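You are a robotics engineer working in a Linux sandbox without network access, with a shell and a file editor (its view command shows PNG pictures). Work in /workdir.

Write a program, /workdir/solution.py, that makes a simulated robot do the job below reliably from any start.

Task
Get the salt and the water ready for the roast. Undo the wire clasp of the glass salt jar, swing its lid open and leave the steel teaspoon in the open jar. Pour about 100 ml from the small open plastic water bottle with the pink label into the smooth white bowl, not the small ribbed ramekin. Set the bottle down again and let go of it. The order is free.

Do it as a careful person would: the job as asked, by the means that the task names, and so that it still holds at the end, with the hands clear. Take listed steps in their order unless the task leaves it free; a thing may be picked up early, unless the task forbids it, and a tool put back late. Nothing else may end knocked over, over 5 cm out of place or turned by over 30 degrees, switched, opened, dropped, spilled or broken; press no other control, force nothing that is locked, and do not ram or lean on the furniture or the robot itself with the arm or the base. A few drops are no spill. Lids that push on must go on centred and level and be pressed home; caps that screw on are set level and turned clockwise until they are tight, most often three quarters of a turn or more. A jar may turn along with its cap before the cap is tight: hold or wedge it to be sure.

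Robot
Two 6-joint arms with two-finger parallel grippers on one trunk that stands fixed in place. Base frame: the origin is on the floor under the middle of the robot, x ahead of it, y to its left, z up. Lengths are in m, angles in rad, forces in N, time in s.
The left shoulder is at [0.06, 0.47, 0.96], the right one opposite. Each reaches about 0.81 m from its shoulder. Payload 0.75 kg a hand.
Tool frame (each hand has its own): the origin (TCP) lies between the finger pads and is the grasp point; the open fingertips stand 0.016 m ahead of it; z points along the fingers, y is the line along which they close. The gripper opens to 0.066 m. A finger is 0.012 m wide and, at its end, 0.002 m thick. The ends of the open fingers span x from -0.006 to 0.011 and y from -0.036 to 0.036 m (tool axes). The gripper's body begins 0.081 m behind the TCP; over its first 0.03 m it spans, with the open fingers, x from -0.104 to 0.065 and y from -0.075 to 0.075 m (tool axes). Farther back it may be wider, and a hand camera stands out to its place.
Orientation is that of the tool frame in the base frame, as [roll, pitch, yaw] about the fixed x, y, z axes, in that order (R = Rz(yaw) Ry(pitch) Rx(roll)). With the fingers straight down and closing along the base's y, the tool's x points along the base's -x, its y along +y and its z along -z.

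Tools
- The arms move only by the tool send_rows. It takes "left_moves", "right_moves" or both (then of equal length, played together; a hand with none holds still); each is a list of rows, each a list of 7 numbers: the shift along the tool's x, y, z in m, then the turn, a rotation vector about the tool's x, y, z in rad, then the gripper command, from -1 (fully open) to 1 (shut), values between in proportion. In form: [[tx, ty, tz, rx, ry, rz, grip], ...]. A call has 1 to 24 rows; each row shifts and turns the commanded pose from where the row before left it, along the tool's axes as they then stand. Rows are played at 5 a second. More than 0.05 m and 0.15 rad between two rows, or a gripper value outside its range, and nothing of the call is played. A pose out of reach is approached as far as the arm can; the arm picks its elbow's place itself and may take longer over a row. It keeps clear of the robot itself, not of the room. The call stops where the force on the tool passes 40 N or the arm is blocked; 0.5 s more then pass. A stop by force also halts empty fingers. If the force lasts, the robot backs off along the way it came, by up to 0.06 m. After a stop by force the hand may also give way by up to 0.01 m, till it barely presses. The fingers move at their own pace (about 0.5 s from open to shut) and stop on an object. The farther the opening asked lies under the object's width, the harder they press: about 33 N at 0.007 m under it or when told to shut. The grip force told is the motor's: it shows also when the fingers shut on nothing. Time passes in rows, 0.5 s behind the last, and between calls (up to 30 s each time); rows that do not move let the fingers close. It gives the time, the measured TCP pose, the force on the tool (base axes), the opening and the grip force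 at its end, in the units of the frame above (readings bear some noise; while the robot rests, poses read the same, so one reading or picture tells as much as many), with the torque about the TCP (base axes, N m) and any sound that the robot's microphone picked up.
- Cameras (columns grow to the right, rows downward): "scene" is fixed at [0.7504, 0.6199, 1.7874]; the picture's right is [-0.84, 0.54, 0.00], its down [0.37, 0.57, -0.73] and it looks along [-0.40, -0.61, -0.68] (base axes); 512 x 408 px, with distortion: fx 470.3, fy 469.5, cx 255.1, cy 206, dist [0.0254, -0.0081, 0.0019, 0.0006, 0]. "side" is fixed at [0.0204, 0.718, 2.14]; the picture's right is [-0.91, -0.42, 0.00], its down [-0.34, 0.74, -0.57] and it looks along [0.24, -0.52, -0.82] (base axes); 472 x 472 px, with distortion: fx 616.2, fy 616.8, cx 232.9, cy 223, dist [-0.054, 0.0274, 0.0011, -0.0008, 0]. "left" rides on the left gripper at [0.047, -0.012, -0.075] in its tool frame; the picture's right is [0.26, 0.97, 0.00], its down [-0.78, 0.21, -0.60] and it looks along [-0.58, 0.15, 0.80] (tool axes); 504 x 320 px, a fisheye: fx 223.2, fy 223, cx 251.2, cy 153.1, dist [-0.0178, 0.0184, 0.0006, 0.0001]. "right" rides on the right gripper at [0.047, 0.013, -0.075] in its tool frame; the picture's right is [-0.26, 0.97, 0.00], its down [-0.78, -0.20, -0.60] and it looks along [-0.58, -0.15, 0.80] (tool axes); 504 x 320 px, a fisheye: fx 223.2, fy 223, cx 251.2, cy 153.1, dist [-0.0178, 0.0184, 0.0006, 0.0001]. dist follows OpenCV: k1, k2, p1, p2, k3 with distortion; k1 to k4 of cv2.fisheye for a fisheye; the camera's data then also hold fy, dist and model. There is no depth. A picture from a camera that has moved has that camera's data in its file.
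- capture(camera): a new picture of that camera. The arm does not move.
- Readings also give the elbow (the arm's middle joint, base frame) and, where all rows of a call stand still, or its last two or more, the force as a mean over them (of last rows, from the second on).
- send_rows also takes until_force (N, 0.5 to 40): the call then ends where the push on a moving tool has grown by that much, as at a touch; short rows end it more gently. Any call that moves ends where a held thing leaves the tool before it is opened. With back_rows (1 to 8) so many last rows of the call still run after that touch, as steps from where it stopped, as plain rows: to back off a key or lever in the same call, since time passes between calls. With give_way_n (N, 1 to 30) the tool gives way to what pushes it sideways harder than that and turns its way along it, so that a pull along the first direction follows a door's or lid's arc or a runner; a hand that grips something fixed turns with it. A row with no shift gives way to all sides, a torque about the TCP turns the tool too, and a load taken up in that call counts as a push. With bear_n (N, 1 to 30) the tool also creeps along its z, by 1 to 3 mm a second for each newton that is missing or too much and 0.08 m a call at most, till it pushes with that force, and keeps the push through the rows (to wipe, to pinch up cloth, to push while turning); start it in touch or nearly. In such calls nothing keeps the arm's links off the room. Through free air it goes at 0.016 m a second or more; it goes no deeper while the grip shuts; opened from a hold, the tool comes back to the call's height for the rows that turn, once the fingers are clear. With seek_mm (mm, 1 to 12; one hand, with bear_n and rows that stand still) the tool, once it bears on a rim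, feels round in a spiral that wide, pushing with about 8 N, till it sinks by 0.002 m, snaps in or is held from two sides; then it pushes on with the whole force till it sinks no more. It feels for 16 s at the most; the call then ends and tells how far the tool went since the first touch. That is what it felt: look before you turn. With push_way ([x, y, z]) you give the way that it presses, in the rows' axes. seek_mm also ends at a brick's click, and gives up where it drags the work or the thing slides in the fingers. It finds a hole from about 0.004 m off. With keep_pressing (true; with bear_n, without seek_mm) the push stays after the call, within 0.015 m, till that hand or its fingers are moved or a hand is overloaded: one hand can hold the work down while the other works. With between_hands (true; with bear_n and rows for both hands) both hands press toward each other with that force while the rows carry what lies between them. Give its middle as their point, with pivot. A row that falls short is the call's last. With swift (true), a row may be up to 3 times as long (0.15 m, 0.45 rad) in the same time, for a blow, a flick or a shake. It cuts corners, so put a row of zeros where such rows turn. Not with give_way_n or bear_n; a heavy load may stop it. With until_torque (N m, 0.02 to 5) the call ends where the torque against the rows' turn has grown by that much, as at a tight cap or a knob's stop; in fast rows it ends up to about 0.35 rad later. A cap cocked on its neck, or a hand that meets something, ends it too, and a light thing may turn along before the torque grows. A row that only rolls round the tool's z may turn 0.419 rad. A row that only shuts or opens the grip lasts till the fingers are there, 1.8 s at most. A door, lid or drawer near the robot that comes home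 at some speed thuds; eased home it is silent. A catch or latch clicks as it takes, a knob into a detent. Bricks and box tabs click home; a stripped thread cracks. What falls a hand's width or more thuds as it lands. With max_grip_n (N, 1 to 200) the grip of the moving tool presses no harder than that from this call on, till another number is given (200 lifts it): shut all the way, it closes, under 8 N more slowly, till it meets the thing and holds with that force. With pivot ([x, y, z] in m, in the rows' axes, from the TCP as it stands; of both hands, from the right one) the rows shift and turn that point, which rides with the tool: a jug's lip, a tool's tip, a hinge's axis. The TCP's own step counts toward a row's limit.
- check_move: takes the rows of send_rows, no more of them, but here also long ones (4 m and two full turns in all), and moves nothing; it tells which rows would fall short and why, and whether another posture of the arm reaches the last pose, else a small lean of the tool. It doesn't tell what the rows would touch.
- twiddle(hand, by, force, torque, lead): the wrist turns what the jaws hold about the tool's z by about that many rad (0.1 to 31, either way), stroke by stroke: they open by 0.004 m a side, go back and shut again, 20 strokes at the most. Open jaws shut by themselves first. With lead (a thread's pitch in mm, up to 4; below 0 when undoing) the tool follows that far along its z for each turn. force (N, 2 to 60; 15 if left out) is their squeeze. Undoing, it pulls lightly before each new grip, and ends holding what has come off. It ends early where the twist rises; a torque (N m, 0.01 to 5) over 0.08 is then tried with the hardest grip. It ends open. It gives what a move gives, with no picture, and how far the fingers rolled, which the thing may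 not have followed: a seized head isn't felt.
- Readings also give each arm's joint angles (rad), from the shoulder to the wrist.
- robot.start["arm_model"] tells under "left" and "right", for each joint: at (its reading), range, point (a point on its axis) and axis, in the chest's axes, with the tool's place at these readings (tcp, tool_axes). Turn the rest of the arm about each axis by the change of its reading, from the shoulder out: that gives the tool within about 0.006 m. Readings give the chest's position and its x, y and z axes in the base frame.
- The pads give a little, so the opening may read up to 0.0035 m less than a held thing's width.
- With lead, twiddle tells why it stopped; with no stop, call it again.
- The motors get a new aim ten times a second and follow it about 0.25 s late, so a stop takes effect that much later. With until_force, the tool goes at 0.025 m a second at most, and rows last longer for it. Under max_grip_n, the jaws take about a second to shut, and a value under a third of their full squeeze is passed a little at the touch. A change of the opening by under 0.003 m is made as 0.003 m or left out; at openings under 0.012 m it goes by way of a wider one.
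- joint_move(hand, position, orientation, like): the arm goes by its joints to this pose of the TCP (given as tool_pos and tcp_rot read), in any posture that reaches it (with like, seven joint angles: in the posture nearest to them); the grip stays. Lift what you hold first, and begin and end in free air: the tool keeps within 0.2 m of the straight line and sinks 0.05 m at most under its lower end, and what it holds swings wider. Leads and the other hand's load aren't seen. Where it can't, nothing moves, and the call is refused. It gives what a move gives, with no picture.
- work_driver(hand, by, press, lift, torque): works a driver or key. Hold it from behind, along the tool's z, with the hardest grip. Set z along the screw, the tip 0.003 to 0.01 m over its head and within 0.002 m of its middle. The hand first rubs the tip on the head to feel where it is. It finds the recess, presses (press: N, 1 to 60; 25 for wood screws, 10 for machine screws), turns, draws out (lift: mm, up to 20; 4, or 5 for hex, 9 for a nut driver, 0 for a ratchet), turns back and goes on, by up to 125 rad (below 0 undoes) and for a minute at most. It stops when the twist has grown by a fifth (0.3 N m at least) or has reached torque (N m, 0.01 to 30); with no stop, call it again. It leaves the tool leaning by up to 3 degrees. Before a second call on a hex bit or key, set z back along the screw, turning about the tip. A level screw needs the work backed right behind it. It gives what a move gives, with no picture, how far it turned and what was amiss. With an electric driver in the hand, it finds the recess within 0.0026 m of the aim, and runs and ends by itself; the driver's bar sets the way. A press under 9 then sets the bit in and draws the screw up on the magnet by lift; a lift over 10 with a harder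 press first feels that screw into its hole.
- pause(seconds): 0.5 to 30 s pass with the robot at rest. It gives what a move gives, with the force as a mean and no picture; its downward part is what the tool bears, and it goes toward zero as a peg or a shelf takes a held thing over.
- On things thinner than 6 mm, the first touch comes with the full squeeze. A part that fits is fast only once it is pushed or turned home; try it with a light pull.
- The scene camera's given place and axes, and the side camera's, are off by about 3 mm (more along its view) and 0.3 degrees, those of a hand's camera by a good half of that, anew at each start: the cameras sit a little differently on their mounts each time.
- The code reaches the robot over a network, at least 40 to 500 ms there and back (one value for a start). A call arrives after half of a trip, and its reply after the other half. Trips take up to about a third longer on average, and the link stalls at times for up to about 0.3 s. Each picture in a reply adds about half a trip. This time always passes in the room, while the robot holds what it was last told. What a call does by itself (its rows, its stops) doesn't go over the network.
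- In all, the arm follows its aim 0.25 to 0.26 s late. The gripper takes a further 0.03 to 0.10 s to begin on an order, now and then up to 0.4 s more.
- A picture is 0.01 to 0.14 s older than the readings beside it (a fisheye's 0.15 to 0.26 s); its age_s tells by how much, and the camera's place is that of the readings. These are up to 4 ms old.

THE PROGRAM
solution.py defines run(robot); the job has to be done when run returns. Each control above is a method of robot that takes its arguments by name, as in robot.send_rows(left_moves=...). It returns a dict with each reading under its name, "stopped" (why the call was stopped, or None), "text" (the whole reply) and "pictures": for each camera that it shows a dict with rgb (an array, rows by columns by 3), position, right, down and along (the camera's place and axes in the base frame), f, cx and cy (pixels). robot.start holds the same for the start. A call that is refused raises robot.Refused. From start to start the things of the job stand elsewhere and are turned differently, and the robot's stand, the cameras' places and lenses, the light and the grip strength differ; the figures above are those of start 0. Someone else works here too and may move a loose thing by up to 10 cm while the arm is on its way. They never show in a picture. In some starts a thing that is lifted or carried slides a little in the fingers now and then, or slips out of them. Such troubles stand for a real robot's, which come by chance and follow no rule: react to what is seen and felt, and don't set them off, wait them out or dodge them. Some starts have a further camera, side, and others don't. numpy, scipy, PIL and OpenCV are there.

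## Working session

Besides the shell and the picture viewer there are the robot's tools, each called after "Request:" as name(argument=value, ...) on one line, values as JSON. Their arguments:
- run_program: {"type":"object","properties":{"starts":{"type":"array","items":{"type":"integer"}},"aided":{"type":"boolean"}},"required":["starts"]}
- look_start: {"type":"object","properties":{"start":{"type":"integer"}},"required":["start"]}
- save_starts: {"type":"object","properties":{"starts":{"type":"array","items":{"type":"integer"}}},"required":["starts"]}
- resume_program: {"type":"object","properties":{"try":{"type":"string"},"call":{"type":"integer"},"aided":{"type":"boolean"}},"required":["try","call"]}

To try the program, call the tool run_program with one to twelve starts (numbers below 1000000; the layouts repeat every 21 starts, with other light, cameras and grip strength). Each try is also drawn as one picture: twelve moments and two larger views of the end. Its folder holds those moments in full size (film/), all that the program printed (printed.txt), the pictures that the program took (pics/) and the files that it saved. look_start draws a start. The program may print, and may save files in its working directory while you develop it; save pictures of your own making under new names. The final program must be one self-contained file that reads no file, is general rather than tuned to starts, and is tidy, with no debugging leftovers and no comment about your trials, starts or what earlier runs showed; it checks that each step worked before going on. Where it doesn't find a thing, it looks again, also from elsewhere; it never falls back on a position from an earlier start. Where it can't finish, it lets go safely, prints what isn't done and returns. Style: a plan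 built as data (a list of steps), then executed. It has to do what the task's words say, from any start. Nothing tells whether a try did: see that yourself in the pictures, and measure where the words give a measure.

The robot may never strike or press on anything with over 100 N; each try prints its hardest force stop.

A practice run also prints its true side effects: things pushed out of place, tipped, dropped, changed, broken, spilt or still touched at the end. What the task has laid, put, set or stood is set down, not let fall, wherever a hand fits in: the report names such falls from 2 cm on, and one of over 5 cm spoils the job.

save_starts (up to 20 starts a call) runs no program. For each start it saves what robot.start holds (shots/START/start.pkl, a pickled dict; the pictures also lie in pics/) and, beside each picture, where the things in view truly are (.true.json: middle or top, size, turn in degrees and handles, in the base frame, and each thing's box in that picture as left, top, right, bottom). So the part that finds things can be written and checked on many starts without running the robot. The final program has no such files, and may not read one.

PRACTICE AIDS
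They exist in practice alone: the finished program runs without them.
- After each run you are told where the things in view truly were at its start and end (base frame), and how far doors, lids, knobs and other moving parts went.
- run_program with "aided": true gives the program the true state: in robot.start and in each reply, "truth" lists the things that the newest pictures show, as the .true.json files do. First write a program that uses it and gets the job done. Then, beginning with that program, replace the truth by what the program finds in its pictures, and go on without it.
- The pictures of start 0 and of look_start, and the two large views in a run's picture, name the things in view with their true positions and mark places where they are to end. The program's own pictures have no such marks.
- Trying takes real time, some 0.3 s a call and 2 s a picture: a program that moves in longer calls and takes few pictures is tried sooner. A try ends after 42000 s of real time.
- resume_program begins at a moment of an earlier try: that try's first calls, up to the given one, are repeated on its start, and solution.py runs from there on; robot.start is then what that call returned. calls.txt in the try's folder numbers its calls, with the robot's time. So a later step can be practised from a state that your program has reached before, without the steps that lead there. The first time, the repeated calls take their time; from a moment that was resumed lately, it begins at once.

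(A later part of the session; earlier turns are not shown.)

Request:
run_program(starts=[28,40,22,26,27,29], aided=true)

```text
start 28: the program ran to its end; ended at 389 s after 323 calls; force stops 0; side effects: none; picture: runs/026_start28/film.png
truly, at the start (base frame, m): wire clasp middle [0.46, -0.087, 1.029], turned to 0.0 degrees (shut 0.0, open 150.0); salt jar lid middle [0.411, -0.059, 1.03], turned to -0.0 degrees (shut 0.0, open 125.0); teaspoon middle [0.446, 0.123, 0.897], turned -56.0 degrees; salt jar middle [0.411, -0.059, 0.954], turned 60.0 degrees; water bottle middle [0.557, 0.284, 0.971], turned 64.0 degrees; white bowl middle [0.591, 0.03, 0.925], turned 87.0 degrees; white onion slice middle [0.333, -0.453, 0.959], turned -90.0 degrees; rosemary sprig middle [0.368, -0.473, 0.968], turned 165.0 degrees; potato chunk middle [0.313, -0.461, 0.953], turned 150.0 degrees; red pepper strip middle [0.34, -0.48, 0.944], turned -9.0 degrees; tomato wedge middle [0.344, -0.537, 0.95], turned -65.0 degrees; rosemary sprig middle [0.369, -0.368, 0.973], turned -146.0 degrees; green pepper strip middle [0.287, -0.386, 0.951], turned -23.0 degrees; potato chunk middle [0.327, -0.428, 0.939], turned -179.0 degrees; potato chunk middle [0.271, -0.349, 0.97], turned -120.0 degrees; rosemary sprig middle [0.395, -0.498, 0.95], turned 126.0 degrees
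truly, at the end (base frame, m): wire clasp middle [0.477, -0.095, 0.983], turned to 136.8 degrees (shut 0.0, open 150.0); salt jar lid middle [0.336, -0.011, 1.063], turned to 125.0 degrees (shut 0.0, open 125.0); teaspoon middle [0.425, -0.032, 0.978], turned -82.0 degrees; salt jar middle [0.414, -0.057, 0.954], turned 59.0 degrees; water bottle middle [0.557, 0.284, 0.971], turned 64.0 degrees; white bowl middle [0.591, 0.03, 0.925], turned 87.0 degrees; white onion slice middle [0.333, -0.453, 0.959], turned -90.0 degrees; potato chunk middle [0.271, -0.349, 0.97], turned -120.0 degrees; potato chunk middle [0.313, -0.461, 0.953], turned 150.0 degrees; green pepper strip middle [0.287, -0.386, 0.951], turned -23.0 degrees; rosemary sprig middle [0.368, -0.473, 0.968], turned 165.0 degrees; red pepper strip middle [0.34, -0.48, 0.944], turned -9.0 degrees; tomato wedge middle [0.344, -0.537, 0.95], turned -65.0 degrees; potato chunk middle [0.327, -0.428, 0.939], turned -179.0 degrees; pan handle middle [0.29, -0.477, 0.922], turned to -0.0 degrees (shut 0.0, open 95.0); potato chunk middle [0.291, -0.401, 0.93], turned 170.0 degrees
truly, parts that move: wire clasp turns from 0 (shut) to 150 (open) degrees: 0 at the start, 0 to 136.8 on the way, 136.8 at the end; salt jar lid turns from 0 (shut) to 125 (open) degrees: -0 at the start, -0 to 125 on the way, 125 at the end; pan handle turns from 0 (shut) to 95 (open) degrees: -0 at the start, -0 to -0 on the way, -0 at the end

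start 40: the program ran to its end; ended at 526 s after 415 calls; force stops 1, the hardest at 40 N; side effects: salt jar was pushed out of place; picture: runs/026_start40/film.png
truly, at the start (base frame, m): wire clasp middle [0.663, -0.097, 1.029], turned to 0.0 degrees (shut 0.0, open 150.0); salt jar lid middle [0.606, -0.093, 1.03], turned to -0.0 degrees (shut 0.0, open 125.0); teaspoon middle [0.406, -0.009, 0.897], turned 94.0 degrees; salt jar middle [0.606, -0.093, 0.954], turned 86.0 degrees; water bottle middle [0.507, 0.272, 0.971], turned -89.0 degrees; white bowl middle [0.629, 0.056, 0.925], turned 175.0 degrees; white onion slice middle [0.333, -0.453, 0.959], turned -90.0 degrees; rosemary sprig middle [0.368, -0.473, 0.968], turned 165.0 degrees; potato chunk middle [0.313, -0.461, 0.953], turned 150.0 degrees; red pepper strip middle [0.34, -0.48, 0.944], turned -9.0 degrees; tomato wedge middle [0.344, -0.537, 0.95], turned -65.0 degrees; rosemary sprig middle [0.369, -0.368, 0.973], turned -146.0 degrees; green pepper strip middle [0.287, -0.386, 0.951], turned -23.0 degrees; potato chunk middle [0.327, -0.428, 0.939], turned -179.0 degrees; rosemary sprig middle [0.395, -0.498, 0.95], turned 126.0 degrees; tomato wedge middle [0.384, -0.532, 0.949], turned -5.0 degrees
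truly, at the end (base frame, m): wire clasp middle [0.714, -0.107, 1.029], turned to 0.0 degrees (shut 0.0, open 150.0); salt jar lid middle [0.657, -0.104, 1.03], turned to -0.0 degrees (shut 0.0, open 125.0); teaspoon middle [0.406, -0.009, 0.897], turned 94.0 degrees; salt jar middle [0.657, -0.104, 0.954], turned 88.0 degrees; water bottle middle [0.507, 0.272, 0.971], turned -89.0 degrees; white bowl middle [0.629, 0.056, 0.925], turned 175.0 degrees; white onion slice middle [0.333, -0.453, 0.959], turned -90.0 degrees; potato chunk middle [0.271, -0.349, 0.97], turned -120.0 degrees; potato chunk middle [0.313, -0.461, 0.953], turned 150.0 degrees; green pepper strip middle [0.287, -0.386, 0.951], turned -23.0 degrees; rosemary sprig middle [0.368, -0.473, 0.968], turned 165.0 degrees; red pepper strip middle [0.34, -0.48, 0.944], turned -9.0 degrees; tomato wedge middle [0.344, -0.537, 0.95], turned -65.0 degrees; potato chunk middle [0.327, -0.428, 0.939], turned -179.0 degrees; pan handle middle [0.29, -0.477, 0.922], turned to -0.0 degrees (shut 0.0, open 95.0); potato chunk middle [0.291, -0.401, 0.93], turned 170.0 degrees
truly, parts that move: wire clasp turns from 0 (shut) to 150 (open) degrees: 0 at the start, 0 to 0.1 on the way, 0 at the end; salt jar lid turns from 0 (shut) to 125 (open) degrees: -0 at the start, -0 to 0.4 on the way, -0 at the end; pan handle turns from 0 (shut) to 95 (open) degrees: -0 at the start, -0 to -0 on the way, -0 at the end
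Not done: swing the lid open (the lid has not stayed open).
Not done: leave the teaspoon in the jar (an earlier step is not done).

start 22: the program ran to its end; ended at 803 s after 562 calls; force stops 0; side effects: none; picture: runs/026_start22/film.png
truly, at the start (base frame, m): wire clasp middle [0.454, -0.201, 1.029], turned to 0.0 degrees (shut 0.0, open 150.0); salt jar lid middle [0.478, -0.149, 1.03], turned to -0.0 degrees (shut 0.0, open 125.0); teaspoon middle [0.461, 0.04, 0.897], turned 120.0 degrees; salt jar middle [0.478, -0.149, 0.954], turned -25.0 degrees; water bottle middle [0.63, 0.018, 0.971], turned 37.0 degrees; white bowl middle [0.714, -0.177, 0.925], turned 101.0 degrees; potato chunk middle [0.38, -0.468, 0.963], turned -29.0 degrees; rosemary sprig middle [0.421, -0.447, 0.959], turned 14.0 degrees; potato chunk middle [0.321, -0.499, 0.97], turned -120.0 degrees; potato chunk middle [0.416, -0.447, 0.931], turned -54.0 degrees; potato chunk middle [0.341, -0.484, 0.936], turned 79.0 degrees; green pepper strip middle [0.464, -0.418, 0.939], turned 179.0 degrees; rosemary sprig middle [0.422, -0.478, 0.966], turned -92.0 degrees; potato chunk middle [0.376, -0.468, 0.93], turned 132.0 degrees; potato chunk middle [0.454, -0.437, 0.939], turned 109.0 degrees; red onion slice middle [0.377, -0.509, 0.952], turned 2.0 degrees
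truly, at the end (base frame, m): wire clasp middle [0.477, -0.222, 0.983], turned to 136.1 degrees (shut 0.0, open 150.0); salt jar lid middle [0.504, -0.06, 1.063], turned to 125.0 degrees (shut 0.0, open 125.0); teaspoon middle [0.503, -0.152, 0.979], turned 175.0 degrees; salt jar middle [0.489, -0.149, 0.954], turned -9.0 degrees; water bottle middle [0.63, 0.018, 0.971], turned 37.0 degrees; white bowl middle [0.714, -0.177, 0.925], turned 101.0 degrees; potato chunk middle [0.321, -0.499, 0.97], turned -120.0 degrees; green pepper strip middle [0.337, -0.536, 0.951], turned -23.0 degrees; potato chunk middle [0.38, -0.468, 0.963], turned -29.0 degrees; potato chunk middle [0.341, -0.484, 0.936], turned 79.0 degrees; red onion slice middle [0.377, -0.509, 0.952], turned 2.0 degrees; tomato wedge middle [0.348, -0.522, 0.928], turned 149.0 degrees; rosemary sprig middle [0.419, -0.518, 0.973], turned -146.0 degrees; rosemary sprig middle [0.422, -0.478, 0.966], turned -92.0 degrees; potato chunk middle [0.341, -0.551, 0.93], turned 170.0 degrees; green pepper strip middle [0.394, -0.531, 0.95], turned 172.0 degrees
truly, parts that move: wire clasp turns from 0 (shut) to 150 (open) degrees: 0 at the start, 0 to 136.1 on the way, 136.1 at the end; salt jar lid turns from 0 (shut) to 125 (open) degrees: -0 at the start, -0 to 125 on the way, 125 at the end; cutlery drawer slides from 0 (shut) to 400 (open) mm: 0 at the start, 0 to 0 on the way, 0 at the end

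start 26: the program ran to its end; ended at 423 s after 322 calls; force stops 0; side effects: salt jar was pushed out of place; picture: runs/026_start26/film.png
truly, at the start (base frame, m): wire clasp middle [0.345, 0.03, 1.029], turned to 0.0 degrees (shut 0.0, open 150.0); salt jar lid middle [0.313, -0.017, 1.03], turned to -0.0 degrees (shut 0.0, open 125.0); teaspoon middle [0.458, 0.082, 0.897], turned -47.0 degrees; salt jar middle [0.313, -0.017, 0.954], turned 145.0 degrees; water bottle middle [0.365, 0.206, 0.971], turned -50.0 degrees; white bowl middle [0.675, 0.066, 0.925], turned 33.0 degrees; rosemary sprig middle [0.318, -0.423, 0.968], turned 165.0 degrees; tomato wedge middle [0.294, -0.487, 0.95], turned -65.0 degrees; tomato wedge middle [0.334, -0.482, 0.949], turned -5.0 degrees; white onion slice middle [0.283, -0.403, 0.959], turned -90.0 degrees; rosemary sprig middle [0.345, -0.448, 0.95], turned 126.0 degrees; red pepper strip middle [0.29, -0.43, 0.944], turned -9.0 degrees; potato chunk middle [0.263, -0.411, 0.953], turned 150.0 degrees; rosemary sprig middle [0.384, -0.479, 0.953], turned -64.0 degrees; potato chunk middle [0.289, -0.461, 0.929], turned -5.0 degrees; potato chunk middle [0.341, -0.52, 0.937], turned -99.0 degrees
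truly, at the end (base frame, m): wire clasp middle [0.404, 0.124, 0.992], turned to 113.3 degrees (shut 0.0, open 150.0); salt jar lid middle [0.32, -0.025, 1.063], turned to 125.0 degrees (shut 0.0, open 125.0); teaspoon middle [0.458, 0.082, 0.897], turned -47.0 degrees; salt jar middle [0.365, 0.054, 0.954], turned 150.0 degrees; water bottle middle [0.365, 0.206, 0.971], turned -50.0 degrees; white bowl middle [0.675, 0.066, 0.925], turned 33.0 degrees; tomato wedge middle [0.294, -0.487, 0.95], turned -65.0 degrees; rosemary sprig middle [0.318, -0.423, 0.968], turned 165.0 degrees; white onion slice middle [0.283, -0.403, 0.959], turned -90.0 degrees; potato chunk middle [0.263, -0.411, 0.953], turned 150.0 degrees; red pepper strip middle [0.29, -0.43, 0.944], turned -9.0 degrees; tomato wedge middle [0.334, -0.482, 0.949], turned -5.0 degrees; potato chunk middle [0.289, -0.461, 0.929], turned -5.0 degrees; rosemary sprig middle [0.345, -0.448, 0.95], turned 126.0 degrees; pan handle middle [0.24, -0.427, 0.922], turned to -0.0 degrees (shut 0.0, open 95.0); potato chunk middle [0.277, -0.378, 0.939], turned -179.0 degrees
truly, parts that move: wire clasp turns from 0 (shut) to 150 (open) degrees: 0 at the start, 0 to 116.2 on the way, 113.3 at the end; salt jar lid turns from 0 (shut) to 125 (open) degrees: -0 at the start, -0 to 125 on the way, 125 at the end; pan handle turns from 0 (shut) to 95 (open) degrees: -0 at the start, -0 to -0 on the way, -0 at the end
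Not done: leave the teaspoon in the jar (there is no free way to take the spoon to the jar).

start 27: the program ran to its end; ended at 503 s after 440 calls; force stops 0; side effects: none; picture: runs/026_start27/film.png
truly, at the start (base frame, m): wire clasp middle [0.338, -0.046, 1.029], turned to 0.0 degrees (shut 0.0, open 150.0); salt jar lid middle [0.395, -0.042, 1.03], turned to -0.0 degrees (shut 0.0, open 125.0); teaspoon middle [0.364, 0.091, 0.897], turned 49.0 degrees; salt jar middle [0.395, -0.042, 0.954], turned -86.0 degrees; water bottle middle [0.563, 0.282, 0.971], turned 64.0 degrees; white bowl middle [0.639, 0.023, 0.925], turned 26.0 degrees; white onion slice middle [0.333, -0.453, 0.959], turned -90.0 degrees; rosemary sprig middle [0.368, -0.473, 0.968], turned 165.0 degrees; potato chunk middle [0.313, -0.461, 0.953], turned 150.0 degrees; red pepper strip middle [0.34, -0.48, 0.944], turned -9.0 degrees; tomato wedge middle [0.344, -0.537, 0.95], turned -65.0 degrees; rosemary sprig middle [0.369, -0.368, 0.973], turned -146.0 degrees; green pepper strip middle [0.287, -0.386, 0.951], turned -23.0 degrees; potato chunk middle [0.327, -0.428, 0.939], turned -179.0 degrees; rosemary sprig middle [0.395, -0.498, 0.95], turned 126.0 degrees; tomato wedge middle [0.384, -0.532, 0.949], turned -5.0 degrees
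truly, at the end (base frame, m): wire clasp middle [0.322, -0.039, 0.983], turned to 135.9 degrees (shut 0.0, open 150.0); salt jar lid middle [0.487, -0.039, 1.063], turned to 125.0 degrees (shut 0.0, open 125.0); teaspoon middle [0.396, -0.051, 0.98], turned 97.0 degrees; salt jar middle [0.396, -0.039, 0.954], turned -90.0 degrees; water bottle middle [0.563, 0.282, 0.971], turned 64.0 degrees; white bowl middle [0.639, 0.023, 0.925], turned 26.0 degrees; white onion slice middle [0.333, -0.453, 0.959], turned -90.0 degrees; potato chunk middle [0.271, -0.349, 0.97], turned -120.0 degrees; potato chunk middle [0.313, -0.461, 0.953], turned 150.0 degrees; green pepper strip middle [0.287, -0.386, 0.951], turned -23.0 degrees; rosemary sprig middle [0.368, -0.473, 0.968], turned 165.0 degrees; red pepper strip middle [0.34, -0.48, 0.944], turned -9.0 degrees; tomato wedge middle [0.344, -0.537, 0.95], turned -65.0 degrees; potato chunk middle [0.327, -0.428, 0.939], turned -179.0 degrees; pan handle middle [0.29, -0.477, 0.922], turned to -0.0 degrees (shut 0.0, open 95.0); potato chunk middle [0.291, -0.401, 0.93], turned 170.0 degrees
truly, parts that move: wire clasp turns from 0 (shut) to 150 (open) degrees: 0 at the start, 0 to 135.9 on the way, 135.9 at the end; salt jar lid turns from 0 (shut) to 125 (open) degrees: -0 at the start, -0 to 125 on the way, 125 at the end; pan handle turns from 0 (shut) to 95 (open) degrees: -0 at the start, -0 to -0 on the way, -0 at the end; cutlery drawer slides from 0 (shut) to 400 (open) mm: 0 at the start, 0 to 0 on the way, 0 at the end

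start 29: the program ran to its end; ended at 674 s after 438 calls; force stops 0; side effects: none; picture: runs/026_start29/film.png
truly, at the start (base frame, m): wire clasp middle [0.321, -0.042, 1.029], turned to 0.0 degrees (shut 0.0, open 150.0); salt jar lid middle [0.352, 0.006, 1.03], turned to -0.0 degrees (shut 0.0, open 125.0); teaspoon middle [0.34, 0.193, 0.897], turned 29.0 degrees; salt jar middle [0.352, 0.006, 0.954], turned -33.0 degrees; water bottle middle [0.493, 0.261, 0.971], turned 7.0 degrees; white bowl middle [0.687, 0.089, 0.925], turned -86.0 degrees; rosemary sprig middle [0.318, -0.423, 0.968], turned 165.0 degrees; tomato wedge middle [0.294, -0.487, 0.95], turned -65.0 degrees; tomato wedge middle [0.334, -0.482, 0.949], turned -5.0 degrees; white onion slice middle [0.283, -0.403, 0.959], turned -90.0 degrees; rosemary sprig middle [0.345, -0.448, 0.95], turned 126.0 degrees; red pepper strip middle [0.29, -0.43, 0.944], turned -9.0 degrees; potato chunk middle [0.263, -0.411, 0.953], turned 150.0 degrees; rosemary sprig middle [0.384, -0.479, 0.953], turned -64.0 degrees; potato chunk middle [0.289, -0.461, 0.929], turned -5.0 degrees; potato chunk middle [0.341, -0.52, 0.937], turned -99.0 degrees
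truly, at the end (base frame, m): wire clasp middle [0.326, -0.061, 0.982], turned to 139.9 degrees (shut 0.0, open 150.0); salt jar lid middle [0.391, 0.089, 1.063], turned to 125.0 degrees (shut 0.0, open 125.0); teaspoon middle [0.387, 0.105, 0.897], turned 45.0 degrees; salt jar middle [0.354, 0.005, 0.954], turned -23.0 degrees; water bottle middle [0.493, 0.261, 0.971], turned 7.0 degrees; white bowl middle [0.687, 0.089, 0.925], turned -86.0 degrees; tomato wedge middle [0.294, -0.487, 0.95], turned -65.0 degrees; white onion slice middle [0.283, -0.403, 0.959], turned -90.0 degrees; rosemary sprig middle [0.318, -0.423, 0.968], turned 165.0 degrees; potato chunk middle [0.263, -0.411, 0.953], turned 150.0 degrees; red pepper strip middle [0.29, -0.43, 0.944], turned -9.0 degrees; tomato wedge middle [0.334, -0.482, 0.949], turned -5.0 degrees; potato chunk middle [0.289, -0.461, 0.929], turned -5.0 degrees; rosemary sprig middle [0.345, -0.448, 0.95], turned 126.0 degrees; pan handle middle [0.24, -0.427, 0.922], turned to -0.0 degrees (shut 0.0, open 95.0); green pepper strip middle [0.237, -0.336, 0.951], turned -23.0 degrees
truly, parts that move: wire clasp turns from 0 (shut) to 150 (open) degrees: 0 at the start, 0 to 139.9 on the way, 139.9 at the end; salt jar lid turns from 0 (shut) to 125 (open) degrees: -0 at the start, -0 to 125 on the way, 125 at the end; pan handle turns from 0 (shut) to 95 (open) degrees: -0 at the start, -0 to -0 on the way, -0 at the end
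Not done: leave the teaspoon in the jar (there is no free way to take the spoon to the jar).
```

```bash
cd /workdir && for s in 26 40; do echo "== $s"; grep -vE 'truth (bowl|bottle|spoon)' runs/026_start$s/notes.txt | cut -c1-190 | head -60; done
```

```text
== 26
0 v0 t0    truth clasp [0]
0 v0 t0    truth lid [-0]
0 v0 t0    truth jar [0.313 -0.017 0.954 145 0]
0 v2 t0 STEP look round the counter
61 v21 t48 STEP set the bottle down
61 v21 t48 STEP undo the clasp
77 v26 t76 locate jar [0.3128 -0.0139 1.034] 0.472
91 v28 t91 clasp [56 -0.9311] 0.354
91 v28 t91 arms {left:(0.356 (-0.087 -0.698 -1.571)) right:(0.288 (0.524 0.000 -1.571))}
104 v30 t106 jar at hand [0.3144 -0.0129 1.034] 0.678 [0.0017 -0.0007 0.0006]
111 v30 t116 wedged 0.000 [-0.001 -0.0017 0.0088] 0.008 (1.800 3.300 9.000)
117 v30 t124 wedged -0.002 [-0.002 0.0014 0.0015] 0.002 (-2.600 -6.800 1.200)
118 v30 t125    truth clasp [5.1]
120 v30 t128 spread 0.034 [-0.0026 0.0004 0.0036]
123 v30 t132    truth jar [0.311 -0.019 0.955 145 0]
124 v30 t133    truth clasp [10.3]
124 v30 t133    truth jar [0.336 0.015 0.968 146 32]
125 v30 t135    truth clasp [5.1]
125 v30 t135    truth jar [0.365 0.056 0.954 151 0]
126 v31 t135 MOVED jar [0.302 -0.012] [0.354 0.06] 0.130 0.611 0.661
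140 v35 t146 locate jar [0.3645 0.0599 1.034] 0.466
151 v37 t158 clasp [61.5 3.91] 0.424
151 v37 t158 TROUBLE the clasp is still shut
153 v37 t161 STEP undo the clasp
172 v42 t178 locate jar [0.3692 0.052 1.04] 0.433
178 v44 t184 clasp [61.96 4.655] 0.398
178 v44 t184 arms {left:(0.356 (-0.087 -0.698 -1.571)) right:(2.298 (0.698 0.000 -1.571))}
190 v46 t196 jar at hand [0.3694 0.0503 1.041] 0.488 [-0.0014 -0.0009 0.0004]
194 v46 t203 wedged 0.000 [0.001 -0.0011 0.0011] 0.000 (-9.000 8.100 -2.500)
195 v46 t204    truth clasp [22.8]
195 v46 t204    truth jar [0.365 0.054 0.954 150 0]
196 v46 t206    truth clasp [50.7]
197 v46 t207 spread 0.034 [0.0014 -0.0018 -0.004]
218 v51 t226 locate jar [0.3692 0.0513 1.04] 0.480
229 v53 t237 clasp [59.67 49.72] 0.481
229 v53 t237 STEP swing the lid open
229 v53 t237 arms {left:(0.866 (0.418 -0.175 0.000 1.571 2.356)) right:(inf None)}
229 v53 t237 arms {left:(0.866 (0.418 -0.175 0.000 1.571 2.356)) right:(inf None)}
236 v55 t245 jar at hand ([0.3688 0.0473 1.038] 0.350)
240 v55 t254    truth clasp [116.2]
240 v55 t254 swept [0.0033 -0.0001 0.0031]
241 v55 t256    truth clasp [113.3]
259 v60 t272 locate jar [0.3692 0.0503 1.041] 0.492
268 v62 t282 clasp [60.13 114.3] 0.569
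268 v62 t282 arms {left:(2.039 (1.571 0.960 -1.571 1)) right:(inf None)}
277 v64 t291 jar at hand ([0.3714 0.052 1.036] 0.220)
284 v64 t299 under [-0.0001 -0.0003 0.0026] (-8.900 9.200 -0.300)
285 v64 t303    truth lid [57.7]
286 v64 t308    truth lid [125]
286 v64 t308 lifted [-0.0001 -0.0004 0.0002] (-2.600 16.400 -0.200)
307 v69 t328 locate jar [0.3686 0.0505 1.039] 0.537
310 v70 t331 lid [59.5 124.6] 0.716
310 v70 t331 STEP leave the teaspoon in the jar
310 v70 t331 TROUBLE there is no free way to take the spoon to the jar
312 v70 t349 STEP leave the teaspoon in the jar
312 v70 t349 TROUBLE there is no free way to take the spoon to the jar
314 v70 t367 STEP leave the teaspoon in the jar
314 v70 t367 TROUBLE there is no free way to take the spoon to the jar
316 v70 t385 STEP leave the teaspoon in the jar
316 v70 t385 TROUBLE there is no free way to take the spoon to the jar
== 40
0 v0 t0    truth clasp [0]
0 v0 t0    truth lid [-0]
0 v0 t0    truth jar [0.606 -0.093 0.954 86 0]
0 v2 t0 STEP look round the counter
61 v21 t60 STEP set the bottle down
61 v21 t60 STEP undo the clasp
78 v26 t91 locate jar [0.6041 -0.0926 1.035] 0.460
84 v27 t99 clasp [357 -1.49] 0.461
84 v27 t99 arms {left:(inf None) right:(3.533 (0.524 0.873 -1.571))}
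97 v29 t118 jar at hand [0.6046 -0.0912 1.037] 0.533 [0.0004 0.0014 0.0025]
104 v29 t130 wedged 0.000 [-0.0026 -0.0005 0.0065] 0.005 (-26.400 -12.500 -7.600)
108 v29 t135 wedged -0.002 [-0.0032 -0.0011 0.0167] 0.012 (-26.600 -12.500 -7.700)
114 v29 t143 wedged 0.002 [-0.0004 -0.0021 0.0079] 0.006 (-26.900 -13.200 -7.100)
120 v29 t152 wedged 0.000 [0.0002 -0.0005 0.0032] 0.002 (-28.100 -13.300 -8.200)
123 v29 t156 spread 0.034 [0.0003 -0.0008 0.0035]
126 v29 t160    truth jar [0.608 -0.073 0.957 62 4]
127 v29 t162    truth jar [0.636 -0.099 0.965 63 19]
127 v29 t162    STOP stopped in row 7 (right hand): the force on the tool passed its limit  ([0.431 0.717 0.684 -2.66 -0.881 2.197] [26 9.8 10.9 -0.22 0.12 0.14])
128 v29 t164    truth jar [0.637 -0.1 0.966 64 22]
129 v29 t166    truth jar [0.662 -0.112 0.954 64 0]
147 v34 t187 locate jar [0.6145 -0.11 1.041] 0.069
150 v37 t187 MOVED jar [0.6 -0.092] [0.656 -0.112] 0.233 0.725 0.833
163 v41 t202 locate jar [0.701 -0.1112 1.023] 0.094
196 v52 t236    REFUSED joint_move it found no way there; nothing moved
209 v56 t251 locate jar [0.6603 -0.1113 1.036] 0.496
214 v57 t257 clasp [345.1 115.6] 0.229
214 v57 t257 STEP swing the lid open
214 v57 t257 arms {left:(inf None) right:(inf None)}
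214 v57 t257 TROUBLE there is no free way to reach the lid
216 v57 t261 STEP swing the lid open
231 v62 t276 locate jar [0.6611 -0.1106 1.035] 0.482
234 v63 t279 clasp [334.5 -0.5586] 0.401
234 v63 t279 arms {left:(inf None) right:(3.869 (0.120 0.175 1.309 -1.571 1.571))}
234 v63 t279 arms {left:(inf None) right:(3.869 (0.120 0.175 1.309 -1.571 1.571))}
248 v65 t299 jar at hand ([0.6621 -0.1036 1.04] 0.144)
255 v65 t312    truth jar [0.671 -0.117 0.96 63 9]
255 v65 t312 swept [-0.0054 0.002 0.0445]
256 v65 t314    truth jar [0.664 -0.125 0.961 64 10]
257 v65 t316    truth jar [0.645 -0.117 0.954 54 0]
258 v66 t316 MOVED jar [0.656 -0.112] [0.64 -0.118] 0.133 0.719 0.833
259 v66 t319    truth jar [0.641 -0.11 0.954 58 0]
274 v70 t335 locate jar [0.6396 -0.1092 1.035] 0.471
281 v71 t347 clasp [328.6 -1.304] 0.330
281 v71 t347 arms {left:(inf None) right:(3.091 (-1.571 1.134 -1.571 0.250))}
293 v73 t363 jar at hand ([0.6401 -0.0998 1.04] 0.262)
295 v73 t366    truth jar [0.644 -0.11 0.954 62 0]
300 v73 t373    truth jar [0.649 -0.109 0.954 71 0]
300 v73 t373 under [0.0035 -0.0042 0.0087] (-30.100 -11.100 -3.000)
302 v73 t381 lifted [-0.0019 -0.0001 -0.0054] (21.600 12.600 4.900)
316 v77 t395 locate jar [0.6492 -0.1047 1.036] 0.475
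322 v78 t403 clasp [342.3 -1.676] 0.401
322 v78 t403 TROUBLE the lid has not stayed open
324 v78 t406 STEP swing the lid open
344 v83 t432 locate jar [0.6477 -0.1079 1.037] 0.393
347 v84 t435 clasp [341.9 -1.676] 0.393
347 v84 t435 arms {left:(inf None) right:(inf None)}
347 v84 t435 arms {left:(inf None) right:(inf None)}
347 v84 t435 TROUBLE there is no free way to reach the lid
349 v84 t439 STEP swing the lid open
363 v89 t452 locate jar [0.6484 -0.1059 1.036] 0.486
```

```bash
cd /workdir && for s in 29 22; do echo "== $s"; grep -vE 'truth (bowl|bottle)' runs/026_start$s/notes.txt | cut -c1-170 | tail -n +7 | head -90; done
```

```text
== 29
61 v21 t74 STEP undo the clasp
78 v26 t108 locate jar [0.3574 0.0044 1.035] 0.476
87 v28 t120 clasp [236.5 -0.1862] 0.291
87 v28 t120 arms {left:(0.356 (-0.087 0.698 1.571)) right:(0.647 (-0.175 -0.873 1.571))}
95 v30 t134 jar at hand [0.3516 0.0034 1.034] 0.700 [0.004 -0.0043 -0.0011]
100 v30 t145 wedged 0.000 [0.0018 -0.0001 0.007] 0.006 (-3.700 14.400 -2.700)
105 v30 t153 wedged -0.002 [0.0007 -0.0021 0.0047] 0.005 (-3.300 12.700 -3.400)
111 v30 t163 wedged 0.002 [0.0039 0.0004 0.0074] 0.006 (-3.400 4.600 3.900)
117 v30 t172 wedged 0.000 [-0.0008 0.0002 0.0038] 0.003 (0.300 -3.800 6.700)
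118 v30 t174    truth jar [0.352 0.004 0.954 -29 0]
120 v30 t177 spread 0.034 [-0.0017 0.0011 0.0049]
123 v30 t182    truth jar [0.352 0.001 0.954 -23 0]
141 v35 t205 locate jar [0.3571 -0.0009 1.034] 0.509
147 v37 t213 clasp [246.6 -0.3724] 0.372
147 v37 t213 TROUBLE the clasp is still shut
149 v37 t218 STEP undo the clasp
169 v42 t245 locate jar [0.3563 0.0046 1.038] 0.467
179 v44 t257 clasp [245.3 -0.1862] 0.320
179 v44 t257 arms {left:(0.387 (-0.087 0.698 1.571)) right:(0.482 (-0.087 0.698 1.571))}
189 v46 t270 jar at hand [0.3565 0.0052 1.038] 0.685 [-0.0006 -0.0001 0]
193 v46 t279 wedged 0.000 [0.0001 0.0001 0.0002] 0.000 (6.000 25.100 5.700)
194 v46 t281    truth clasp [43.8]
194 v46 t281    truth jar [0.354 0.005 0.954 -24 0]
196 v46 t284 spread 0.034 [-0.0002 -0.0005 -0.0001]
215 v51 t310 locate jar [0.3584 0.0089 1.037] 0.489
225 v53 t322 clasp [245.7 44.88] 0.371
225 v53 t322 STEP swing the lid open
225 v53 t322 arms {left:(0.385 (0.333 -0.175 0.785 3.142 2.356)) right:(0.188 (0.333 -0.349 0.000 3.142 2.356))}
225 v53 t322 arms {left:(0.385 (0.333 -0.175 0.785 3.142 2.356)) right:(0.188 (0.333 -0.349 0.000 3.142 2.356))}
232 v55 t331 jar at hand ([0.3584 0.0083 1.037] 0.331)
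239 v55 t347    truth clasp [139.8]
239 v55 t347 swept [0.0016 0.0013 0.0039]
257 v60 t371 locate jar [0.3587 0.0093 1.037] 0.463
266 v62 t383 clasp [246.2 139.5] 0.213
266 v62 t383 arms {left:(0.216 (-1.396 1.309 -1.571 1)) right:(1.760 (-0.873 1.309 1.571 0))}
285 v67 t409 locate jar [0.3599 0.0037 1.035] 0.477
293 v69 t419 clasp [248.9 138.7] 0.253
305 v71 t437 jar at hand ([0.3559 0.0003 1.029] 0.217)
312 v71 t449 under [0.0001 -0.0007 0.0071] (-4.200 18.700 -0.900)
313 v71 t454    truth lid [59.4]
314 v71 t458    truth lid [125]
314 v71 t458 lifted [-0.0006 -0.0018 0.0062] (8.200 -13.000 1.000)
338 v76 t494 locate jar [0.3582 0.005 1.034] 0.506
343 v77 t501 lid [-113 124.6] 0.409
343 v77 t501 STEP leave the teaspoon in the jar
343 v77 t501 spoon plan left None None
357 v81 t520 locate spoon [0.3423 0.1935 0.888 0.5111] 0.332
357 v81 t520 pinch 0.509 [30 0 0]
362 v81 t533    truth spoon [0.386 0.109 0.897 45 18]
363 v81 t534    truth spoon [0.387 0.105 0.897 45 13]
365 v82 t535 spoon at hand [0.3485 0.1908 0.8945 0.6186] 0.081 [0.0062 -0.0028 0.0065 0.1075]
365 v82 t535 TROUBLE the spoon is no longer where it was seen
367 v82 t540 STEP leave the teaspoon in the jar
367 v82 t540 spoon plan left None None
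387 v87 t568 locate jar [0.3593 0.0035 1.033] 0.572
392 v88 t575 lid [-113 124.6] 0.493
405 v92 t592 locate spoon [0.3563 0.215 0.888 0.5261] 0.064
427 v98 t626 locate spoon [0.3903 0.1048 0.8852 0.7954] 0.265
427 v98 t626 TROUBLE there is no free way to take the spoon
429 v98 t632 STEP leave the teaspoon in the jar
429 v98 t632 TROUBLE there is no free way to take the spoon to the jar
431 v98 t644 STEP leave the teaspoon in the jar
431 v98 t644 TROUBLE there is no free way to take the spoon to the jar
433 v98 t656 STEP leave the teaspoon in the jar
433 v98 t656 TROUBLE there is no free way to take the spoon to the jar
435 v98 t668 STEP take the hands away
438 v98 t673 cpu 66.684
== 22
62 v21 t69 STEP undo the clasp
78 v26 t101 locate jar [0.4751 -0.1491 1.038] 0.430
88 v28 t113 clasp [245.5 -0.9311] 0.315
88 v28 t113 arms {left:(4.251 (0.175 1.571 -1.571)) right:(0.356 (-0.087 0.698 1.571))}
98 v30 t128 jar at hand [0.4744 -0.1464 1.038] 0.829 [-0.0022 -0.0018 -0.0003]
105 v30 t140 wedged 0.000 [-0.0005 -0.0003 0.0044] 0.004 (-2.900 -0.800 3.400)
111 v30 t149 wedged -0.002 [0.0033 0.0006 0.0007] 0.000 (0.700 2.500 5.700)
112 v30 t151    truth jar [0.486 -0.154 0.954 -12 0]
114 v30 t154 spread 0.034 [0.0013 0.0022 -0.0027]
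136 v35 t181 locate jar [0.4825 -0.1511 1.038] 0.412
144 v37 t191 clasp [255.5 -0.1862] 0.304
144 v37 t191 TROUBLE the clasp is still shut
146 v37 t195 STEP undo the clasp
163 v42 t214 locate jar [0.4821 -0.1515 1.038] 0.436
171 v44 t224 clasp [256 -1.49] 0.297
171 v44 t224 arms {left:(8.243 (0.611 1.222 1.571)) right:(0.356 (-0.087 0.698 1.571))}
177 v46 t230 jar at hand [0.4818 -0.1505 1.038] 0.748 [-0.0009 -0.0005 -0.0001]
184 v46 t242 wedged 0.000 [0.0001 -0.001 -0.0025] -0.001 (-3.700 -3.800 3.100)
185 v46 t244    truth clasp [15.2]
185 v46 t244    truth jar [0.488 -0.149 0.954 -11 0]
186 v46 t246    truth clasp [83.6]
187 v46 t247 spread 0.034 [-0.002 -0.0008 -0.0067]
209 v51 t274 locate jar [0.4859 -0.1473 1.038] 0.426
217 v53 t283 clasp [260.1 83.42] 0.400
217 v53 t283 STEP swing the lid open
217 v53 t283 arms {left:(inf None) right:(0.009 (1.006 -0.175 0.000 3.142 2.356))}
217 v53 t283 arms {left:(inf None) right:(0.009 (1.006 -0.175 0.000 3.142 2.356))}
222 v55 t289 jar at hand ([0.4877 -0.143 1.038] 0.313)
227 v55 t300    truth clasp [135.8]
227 v55 t300 swept [0.002 -0.001 0.0048]
246 v60 t324 locate jar [0.4852 -0.1475 1.039] 0.431
254 v62 t334 clasp [260.1 135.4] 0.279
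254 v62 t334 arms {left:(inf None) right:(0.946 (-1.571 1.484 -1.571 1))}
265 v64 t348 jar at hand ([0.4869 -0.137 1.04] 0.161)
272 v64 t359 under [0.0002 -0.0004 0.0002] (-10.200 -13.300 1.900)
273 v64 t364    truth lid [58.1]
273 v64 t364    truth jar [0.49 -0.149 0.954 -10 0]
274 v64 t368    truth lid [125]
274 v64 t368 lifted [0.0013 0.0001 -0.0019] (-7.200 -16.400 -2.500)
292 v69 t390 locate jar [0.4861 -0.1475 1.038] 0.563
295 v70 t393 lid [-98.5 124.6] 0.471
295 v70 t393 STEP leave the teaspoon in the jar
295 v70 t393 spoon plan right left [0.52 0.1 0.89 0.7854]
311 v74 t422 locate spoon [0.4623 0.0413 0.89 2.099] 0.309
311 v74 t422 pinch 1.702 [-30 -20 0]
325 v75 t442 spoon at hand [0.4633 0.0398 0.8897 2.092] 0.513 [0.001 -0.0015 -0.0003 -0.0075]
332 v75 t454 down [-0.0001 -0.0016 0.0038] (-3.100 1.500 8.600)
333 v75 t456    truth spoon [0.457 0.037 0.901 131 71]
333 v75 t456 gap 0.002
333 v75 t456 TROUBLE the spoon is not in the fingers
334 v75 t458    truth spoon [0.454 0.035 0.897 140 5]
335 v75 t460 STEP leave the teaspoon in the jar
335 v75 t460 spoon plan right left [0.52 0.1 0.89 0.7854]
347 v79 t483 locate spoon [0.4548 0.0323 0.883 2.334] 0.210
347 v79 t483 pinch 1.971 [-30 -10 0]
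356 v80 t494 spoon at hand [0.456 0.0353 0.8893 2.447] 0.503 [0.0012 0.003 0.0063 0.1125]
363 v80 t505 down [0.0005 -0.0014 0.0027] (-3.400 5.500 5.500)
364 v80 t508 gap 0.006
365 v80 t510    truth spoon [0.453 0.035 0.949 142 6]
366 v80 t511    truth spoon [0.453 0.035 0.955 142 6]
367 v80 t513    truth spoon [0.398 0.093 0.996 142 6]
368 v80 t514    truth spoon [0.334 0.168 1.01 142 6]
370 v80 t517    truth spoon [0.459 0.089 1.111 123 37]
370 v80 t517    REFUSED joint_move it found no way there; nothing moved
371 v80 t521    truth spoon [0.476 0.023 1.161 79 51]
372 v80 t523    truth spoon [0.456 0.03 1.1 54 33]
373 v80 t525    truth spoon [0.458 0.152 1.008 47 7]
375 v80 t528    truth spoon [0.52 0.101 0.955 47 7]
377 v80 t531    truth spoon [0.519 0.101 0.897 47 8]
378 v80 t532    truth spoon [0.518 0.098 0.903 47 8]
380 v80 t535    truth spoon [0.52 0.101 0.902 47 8]
381 v80 t536    truth spoon [0.52 0.1 0.908 48 7]
382 v80 t538    truth spoon [0.52 0.099 0.898 48 7]
404 v85 t567 locate jar [0.4859 -0.1491 1.038] 0.567
407 v86 t570 lid [-99.5 125.3] 0.653
423 v90 t591 locate spoon [0.5133 0.099 0.8912 0.8279] 0.417
423 v90 t591 pinch 1.342 [40 0 0]
431 v91 t602 spoon at hand [0.5153 0.102 0.8932 0.8279] 0.484 [0.002 0.003 0.002 0]
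438 v91 t614 down [-0.0002 0.0002 0.0014] (-0.900 -1.500 5.300)
439 v91 t616    truth spoon [0.52 0.101 0.897 47 4]
439 v91 t616 gap 0.006
440 v91 t618    truth spoon [0.518 0.101 0.955 47 4]
440 v91 t618 TROUBLE the right arm has no free way to where it is needed
441 v91 t620    truth spoon [0.511 0.093 0.984 47 5]
441 v91 t620 STEP leave the teaspoon in the jar
442 v91 t622    truth spoon [0.52 0.098 0.963 47 4]
443 v91 t623    truth spoon [0.521 0.097 0.957 47 4]
444 v91 t625    truth spoon [0.521 0.099 0.909 47 5]
445 v91 t626    truth spoon [0.519 0.1 0.905 47 4]
446 v91 t628    truth spoon [0.518 0.1 0.897 47 4]
```

```bash
cd /workdir && for s in 28 27; do echo "== $s"; grep -vE 'truth (bowl|bottle)' runs/026_start$s/notes.txt | cut -c1-150 | tail -n +7 | grep -vE 'locate jar|STEP|arms|truth lid'| head -70; done
```

```text
== 28
85 v28 t90 clasp [331.5 -2.235] 0.349
91 v30 t97 jar at hand [0.4159 -0.0588 1.036] 0.439 [-0.002 0.0013 0.0006]
98 v30 t108 wedged 0.000 [-0.0002 -0.0015 0.0049] 0.005 (-11.400 -11.300 -4.000)
104 v30 t116 wedged -0.002 [0.0008 0.0005 0.0062] 0.004 (-12.900 -10.300 -3.600)
110 v30 t124 wedged 0.002 [0.0016 0.0011 0.0069] 0.005 (-9.600 -7.300 0.300)
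116 v30 t131 wedged 0.000 [0.0013 -0.001 0.0048] 0.004 (-13.200 -11.100 -3.400)
117 v30 t133    truth clasp [15.9]
117 v30 t133    truth jar [0.413 -0.057 0.954 59 0]
118 v30 t134    truth clasp [48.4]
119 v30 t136 spread 0.035 [-0.0027 -0.0004 0.0086]
148 v37 t165 clasp [329.2 46.55] 0.447
160 v39 t179 jar at hand ([0.4202 -0.0618 1.038] 0.309)
164 v39 t189    truth clasp [136.3]
164 v39 t189 swept [-0.0005 -0.0015 0.0048]
188 v46 t213 clasp [329.2 137.8] 0.345
198 v48 t224 jar at hand ([0.4248 -0.0671 1.034] 0.116)
205 v48 t233 under [0.0002 0.0004 0.0036] (-15.500 -9.400 -2.200)
207 v48 t241 lifted [0.002 -0.0009 0.0036] (1.600 2.200 6.700)
231 v54 t265 lid [-31.5 126.1] 0.462
231 v54 t265 spoon plan left None None
255 v60 t302 lid [-31.5 125.3] 0.331
267 v64 t313 locate spoon [0.4455 0.1225 0.8898 5.304] 0.294
267 v64 t313 pinch 1.911 [20 0 180]
273 v65 t326 spoon at hand [0.4445 0.1228 0.8823 5.309] 0.324 [-0.001 0.0003 -0.0075 0.005]
278 v65 t334 down [-0.0001 -0.0002 0.0079] (0.100 0.300 19.800)
279 v65 t336    truth spoon [0.445 0.118 0.898 -55 5]
279 v65 t336 gap 0.007
280 v65 t338    truth spoon [0.446 0.126 0.943 -55 5]
281 v65 t339    truth spoon [0.447 0.121 0.952 -55 5]
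282 v65 t340    truth spoon [0.435 0.086 1.045 -62 13]
284 v65 t342    truth spoon [0.383 -0.014 1.132 -86 23]
286 v66 t343 jar before spoon ([0.4129 -0.0569 1.038] 0.485) [0.4125 -0.0577 1.038]
286 v66 t343 stand 1.960 (5.027 0.279 -2.443 0.046)
287 v66 t346    truth spoon [0.336 -0.017 1.153 -137 41]
288 v66 t348    truth spoon [0.316 -0.004 1.179 -175 67]
289 v66 t349    truth spoon [0.325 0.004 1.217 173 90]
291 v66 t352    truth spoon [0.392 -0.023 1.191 -56 101]
293 v66 t354    truth spoon [0.416 -0.039 1.105 -66 100]
295 v66 t357    truth spoon [0.42 -0.046 1.024 -67 100]
296 v66 t359    truth spoon [0.42 -0.047 1.007 -67 100]
296 v66 t359 in [0.0013 0.0006 -0.0001] (2.300 -0.800 5.400)
297 v66 t361    truth spoon [0.426 -0.032 0.981 -84 113]
298 v66 t363    truth spoon [0.427 -0.033 0.981 -88 112]
299 v66 t364    truth spoon [0.425 -0.032 0.981 -83 112]
307 v67 t374    truth spoon [0.425 -0.032 0.979 -82 113]
320 v71 t384 leaning 0.183
323 v71 t389 cpu 46.518
== 27
88 v28 t88 clasp [183 0.7448] 0.332
99 v30 t102 jar at hand [0.3935 -0.0479 1.039] 0.864 [0.0004 0.0007 -0.0002]
106 v30 t112 wedged 0.000 [-0.0012 -0.0022 0.0044] 0.002 (-4.300 -6.200 0.300)
107 v30 t113    truth clasp [19.8]
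107 v30 t113    truth jar [0.396 -0.039 0.954 -89 0]
108 v30 t115    truth clasp [69.7]
109 v30 t116 spread 0.034 [-0.0008 -0.0009 -0.0029]
140 v37 t147 clasp [178.9 70.76] 0.480
151 v39 t159 jar at hand ([0.3933 -0.0435 1.038] 0.348)
158 v39 t170    truth clasp [135.6]
158 v39 t170 swept [0.0024 -0.0003 0.0008]
186 v46 t199 clasp [178.4 135] 0.387
198 v48 t212 jar at hand ([0.3875 -0.0355 1.035] 0.081)
205 v48 t221 under [-0.0013 0.0004 0.0007] (-8.800 -10.600 1.300)
207 v48 t229 lifted [0.002 -0.0019 -0.0014] (-22.500 -8.400 -3.900)
228 v54 t250 lid [-180.5 124.6] 0.317
228 v54 t250 spoon plan right None None
245 v58 t274 locate spoon [0.364 0.0868 0.893 0.8354] 0.353
245 v58 t274 pinch 1.920 [30 -20 0]
257 v59 t288 spoon at hand [0.3643 0.0883 0.8937 0.8229] 0.407 [0.0003 0.0015 0.0007 -0.0125]
263 v59 t296 down [0.0004 0.0014 0.0008] (1.200 12.800 11.900)
264 v59 t298    truth spoon [0.375 0.085 0.897 44 18]
264 v59 t298 gap 0.000
264 v59 t298 TROUBLE the spoon is not in the fingers
265 v59 t299    truth spoon [0.38 0.081 0.897 53 18]
266 v59 t301 spoon plan right None None
286 v65 t327 lid [-181 124.6] 0.325
303 v69 t343 locate spoon [0.3838 0.078 0.8903 0.8529] 0.321
303 v69 t343 pinch 3.391 [30 -30 180]
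315 v70 t357 spoon at hand [0.3825 0.0753 0.8882 0.8654] 0.363 [-0.0012 -0.0028 -0.002 0.0125]
322 v70 t366 down [0.0004 0.0013 0.0081] (-4.400 -5.100 13.500)
323 v70 t368    truth spoon [0.378 0.083 0.9 63 61]
323 v70 t368 gap 0.002
323 v70 t368 TROUBLE the spoon is not in the fingers
324 v70 t369    truth spoon [0.374 0.085 0.897 70 13]
325 v70 t372 spoon plan left None None
351 v76 t404 lid [-180.5 125.3] 0.364
365 v80 t416 locate spoon [0.3625 0.0685 0.8875 1.06] 0.177
380 v86 t433 locate spoon [0.3668 0.0818 0.8902 1.231] 0.267
380 v86 t433 pinch 2.305 [-10 -10 0]
391 v87 t447 spoon at hand [0.366 0.0828 0.8908 1.198] 0.385 [-0.0008 0.001 0.0005 -0.0325]
398 v87 t456 down [-0.0009 -0.001 0.0015] (3.100 -2.900 9.700)
399 v87 t458    truth spoon [0.374 0.085 0.897 69 8]
399 v87 t458 gap 0.007
400 v87 t460    truth spoon [0.374 0.086 0.952 69 7]
401 v87 t461    truth spoon [0.374 0.086 0.956 69 7]
402 v87 t462    truth spoon [0.371 0.09 1.032 68 16]
404 v87 t464    truth spoon [0.363 0.062 1.105 90 26]
406 v88 t465 jar before spoon ([0.3865 -0.0419 1.038] 0.633) [0.3865 -0.0427 1.038]
406 v88 t465 stand 1.563 (1.676 0.401 0.000 0.046)
407 v88 t467    truth spoon [0.346 -0.03 1.115 79 51]
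408 v88 t468    truth spoon [0.396 -0.059 1.114 95 68]
410 v88 t470    truth spoon [0.398 -0.06 1.11 96 68]
411 v88 t471    truth spoon [0.399 -0.059 1.106 95 68]
413 v88 t473    truth spoon [0.398 -0.061 1.114 95 68]
414 v88 t476    truth spoon [0.397 -0.046 1.029 96 68]
415 v88 t477    truth spoon [0.399 -0.049 1.03 97 68]
416 v88 t478    truth spoon [0.396 -0.05 1.031 95 68]
417 v88 t480    truth spoon [0.397 -0.047 1.009 96 68]
417 v88 t480 in [-0.0003 -0.0004 -0.0014] (0.900 -2.900 6.500)
418 v88 t481    truth spoon [0.397 -0.052 0.982 97 60]
430 v91 t494    truth spoon [0.397 -0.051 0.98 97 60]
437 v93 t499 leaning 0.293
440 v93 t503 cpu 61.051
```

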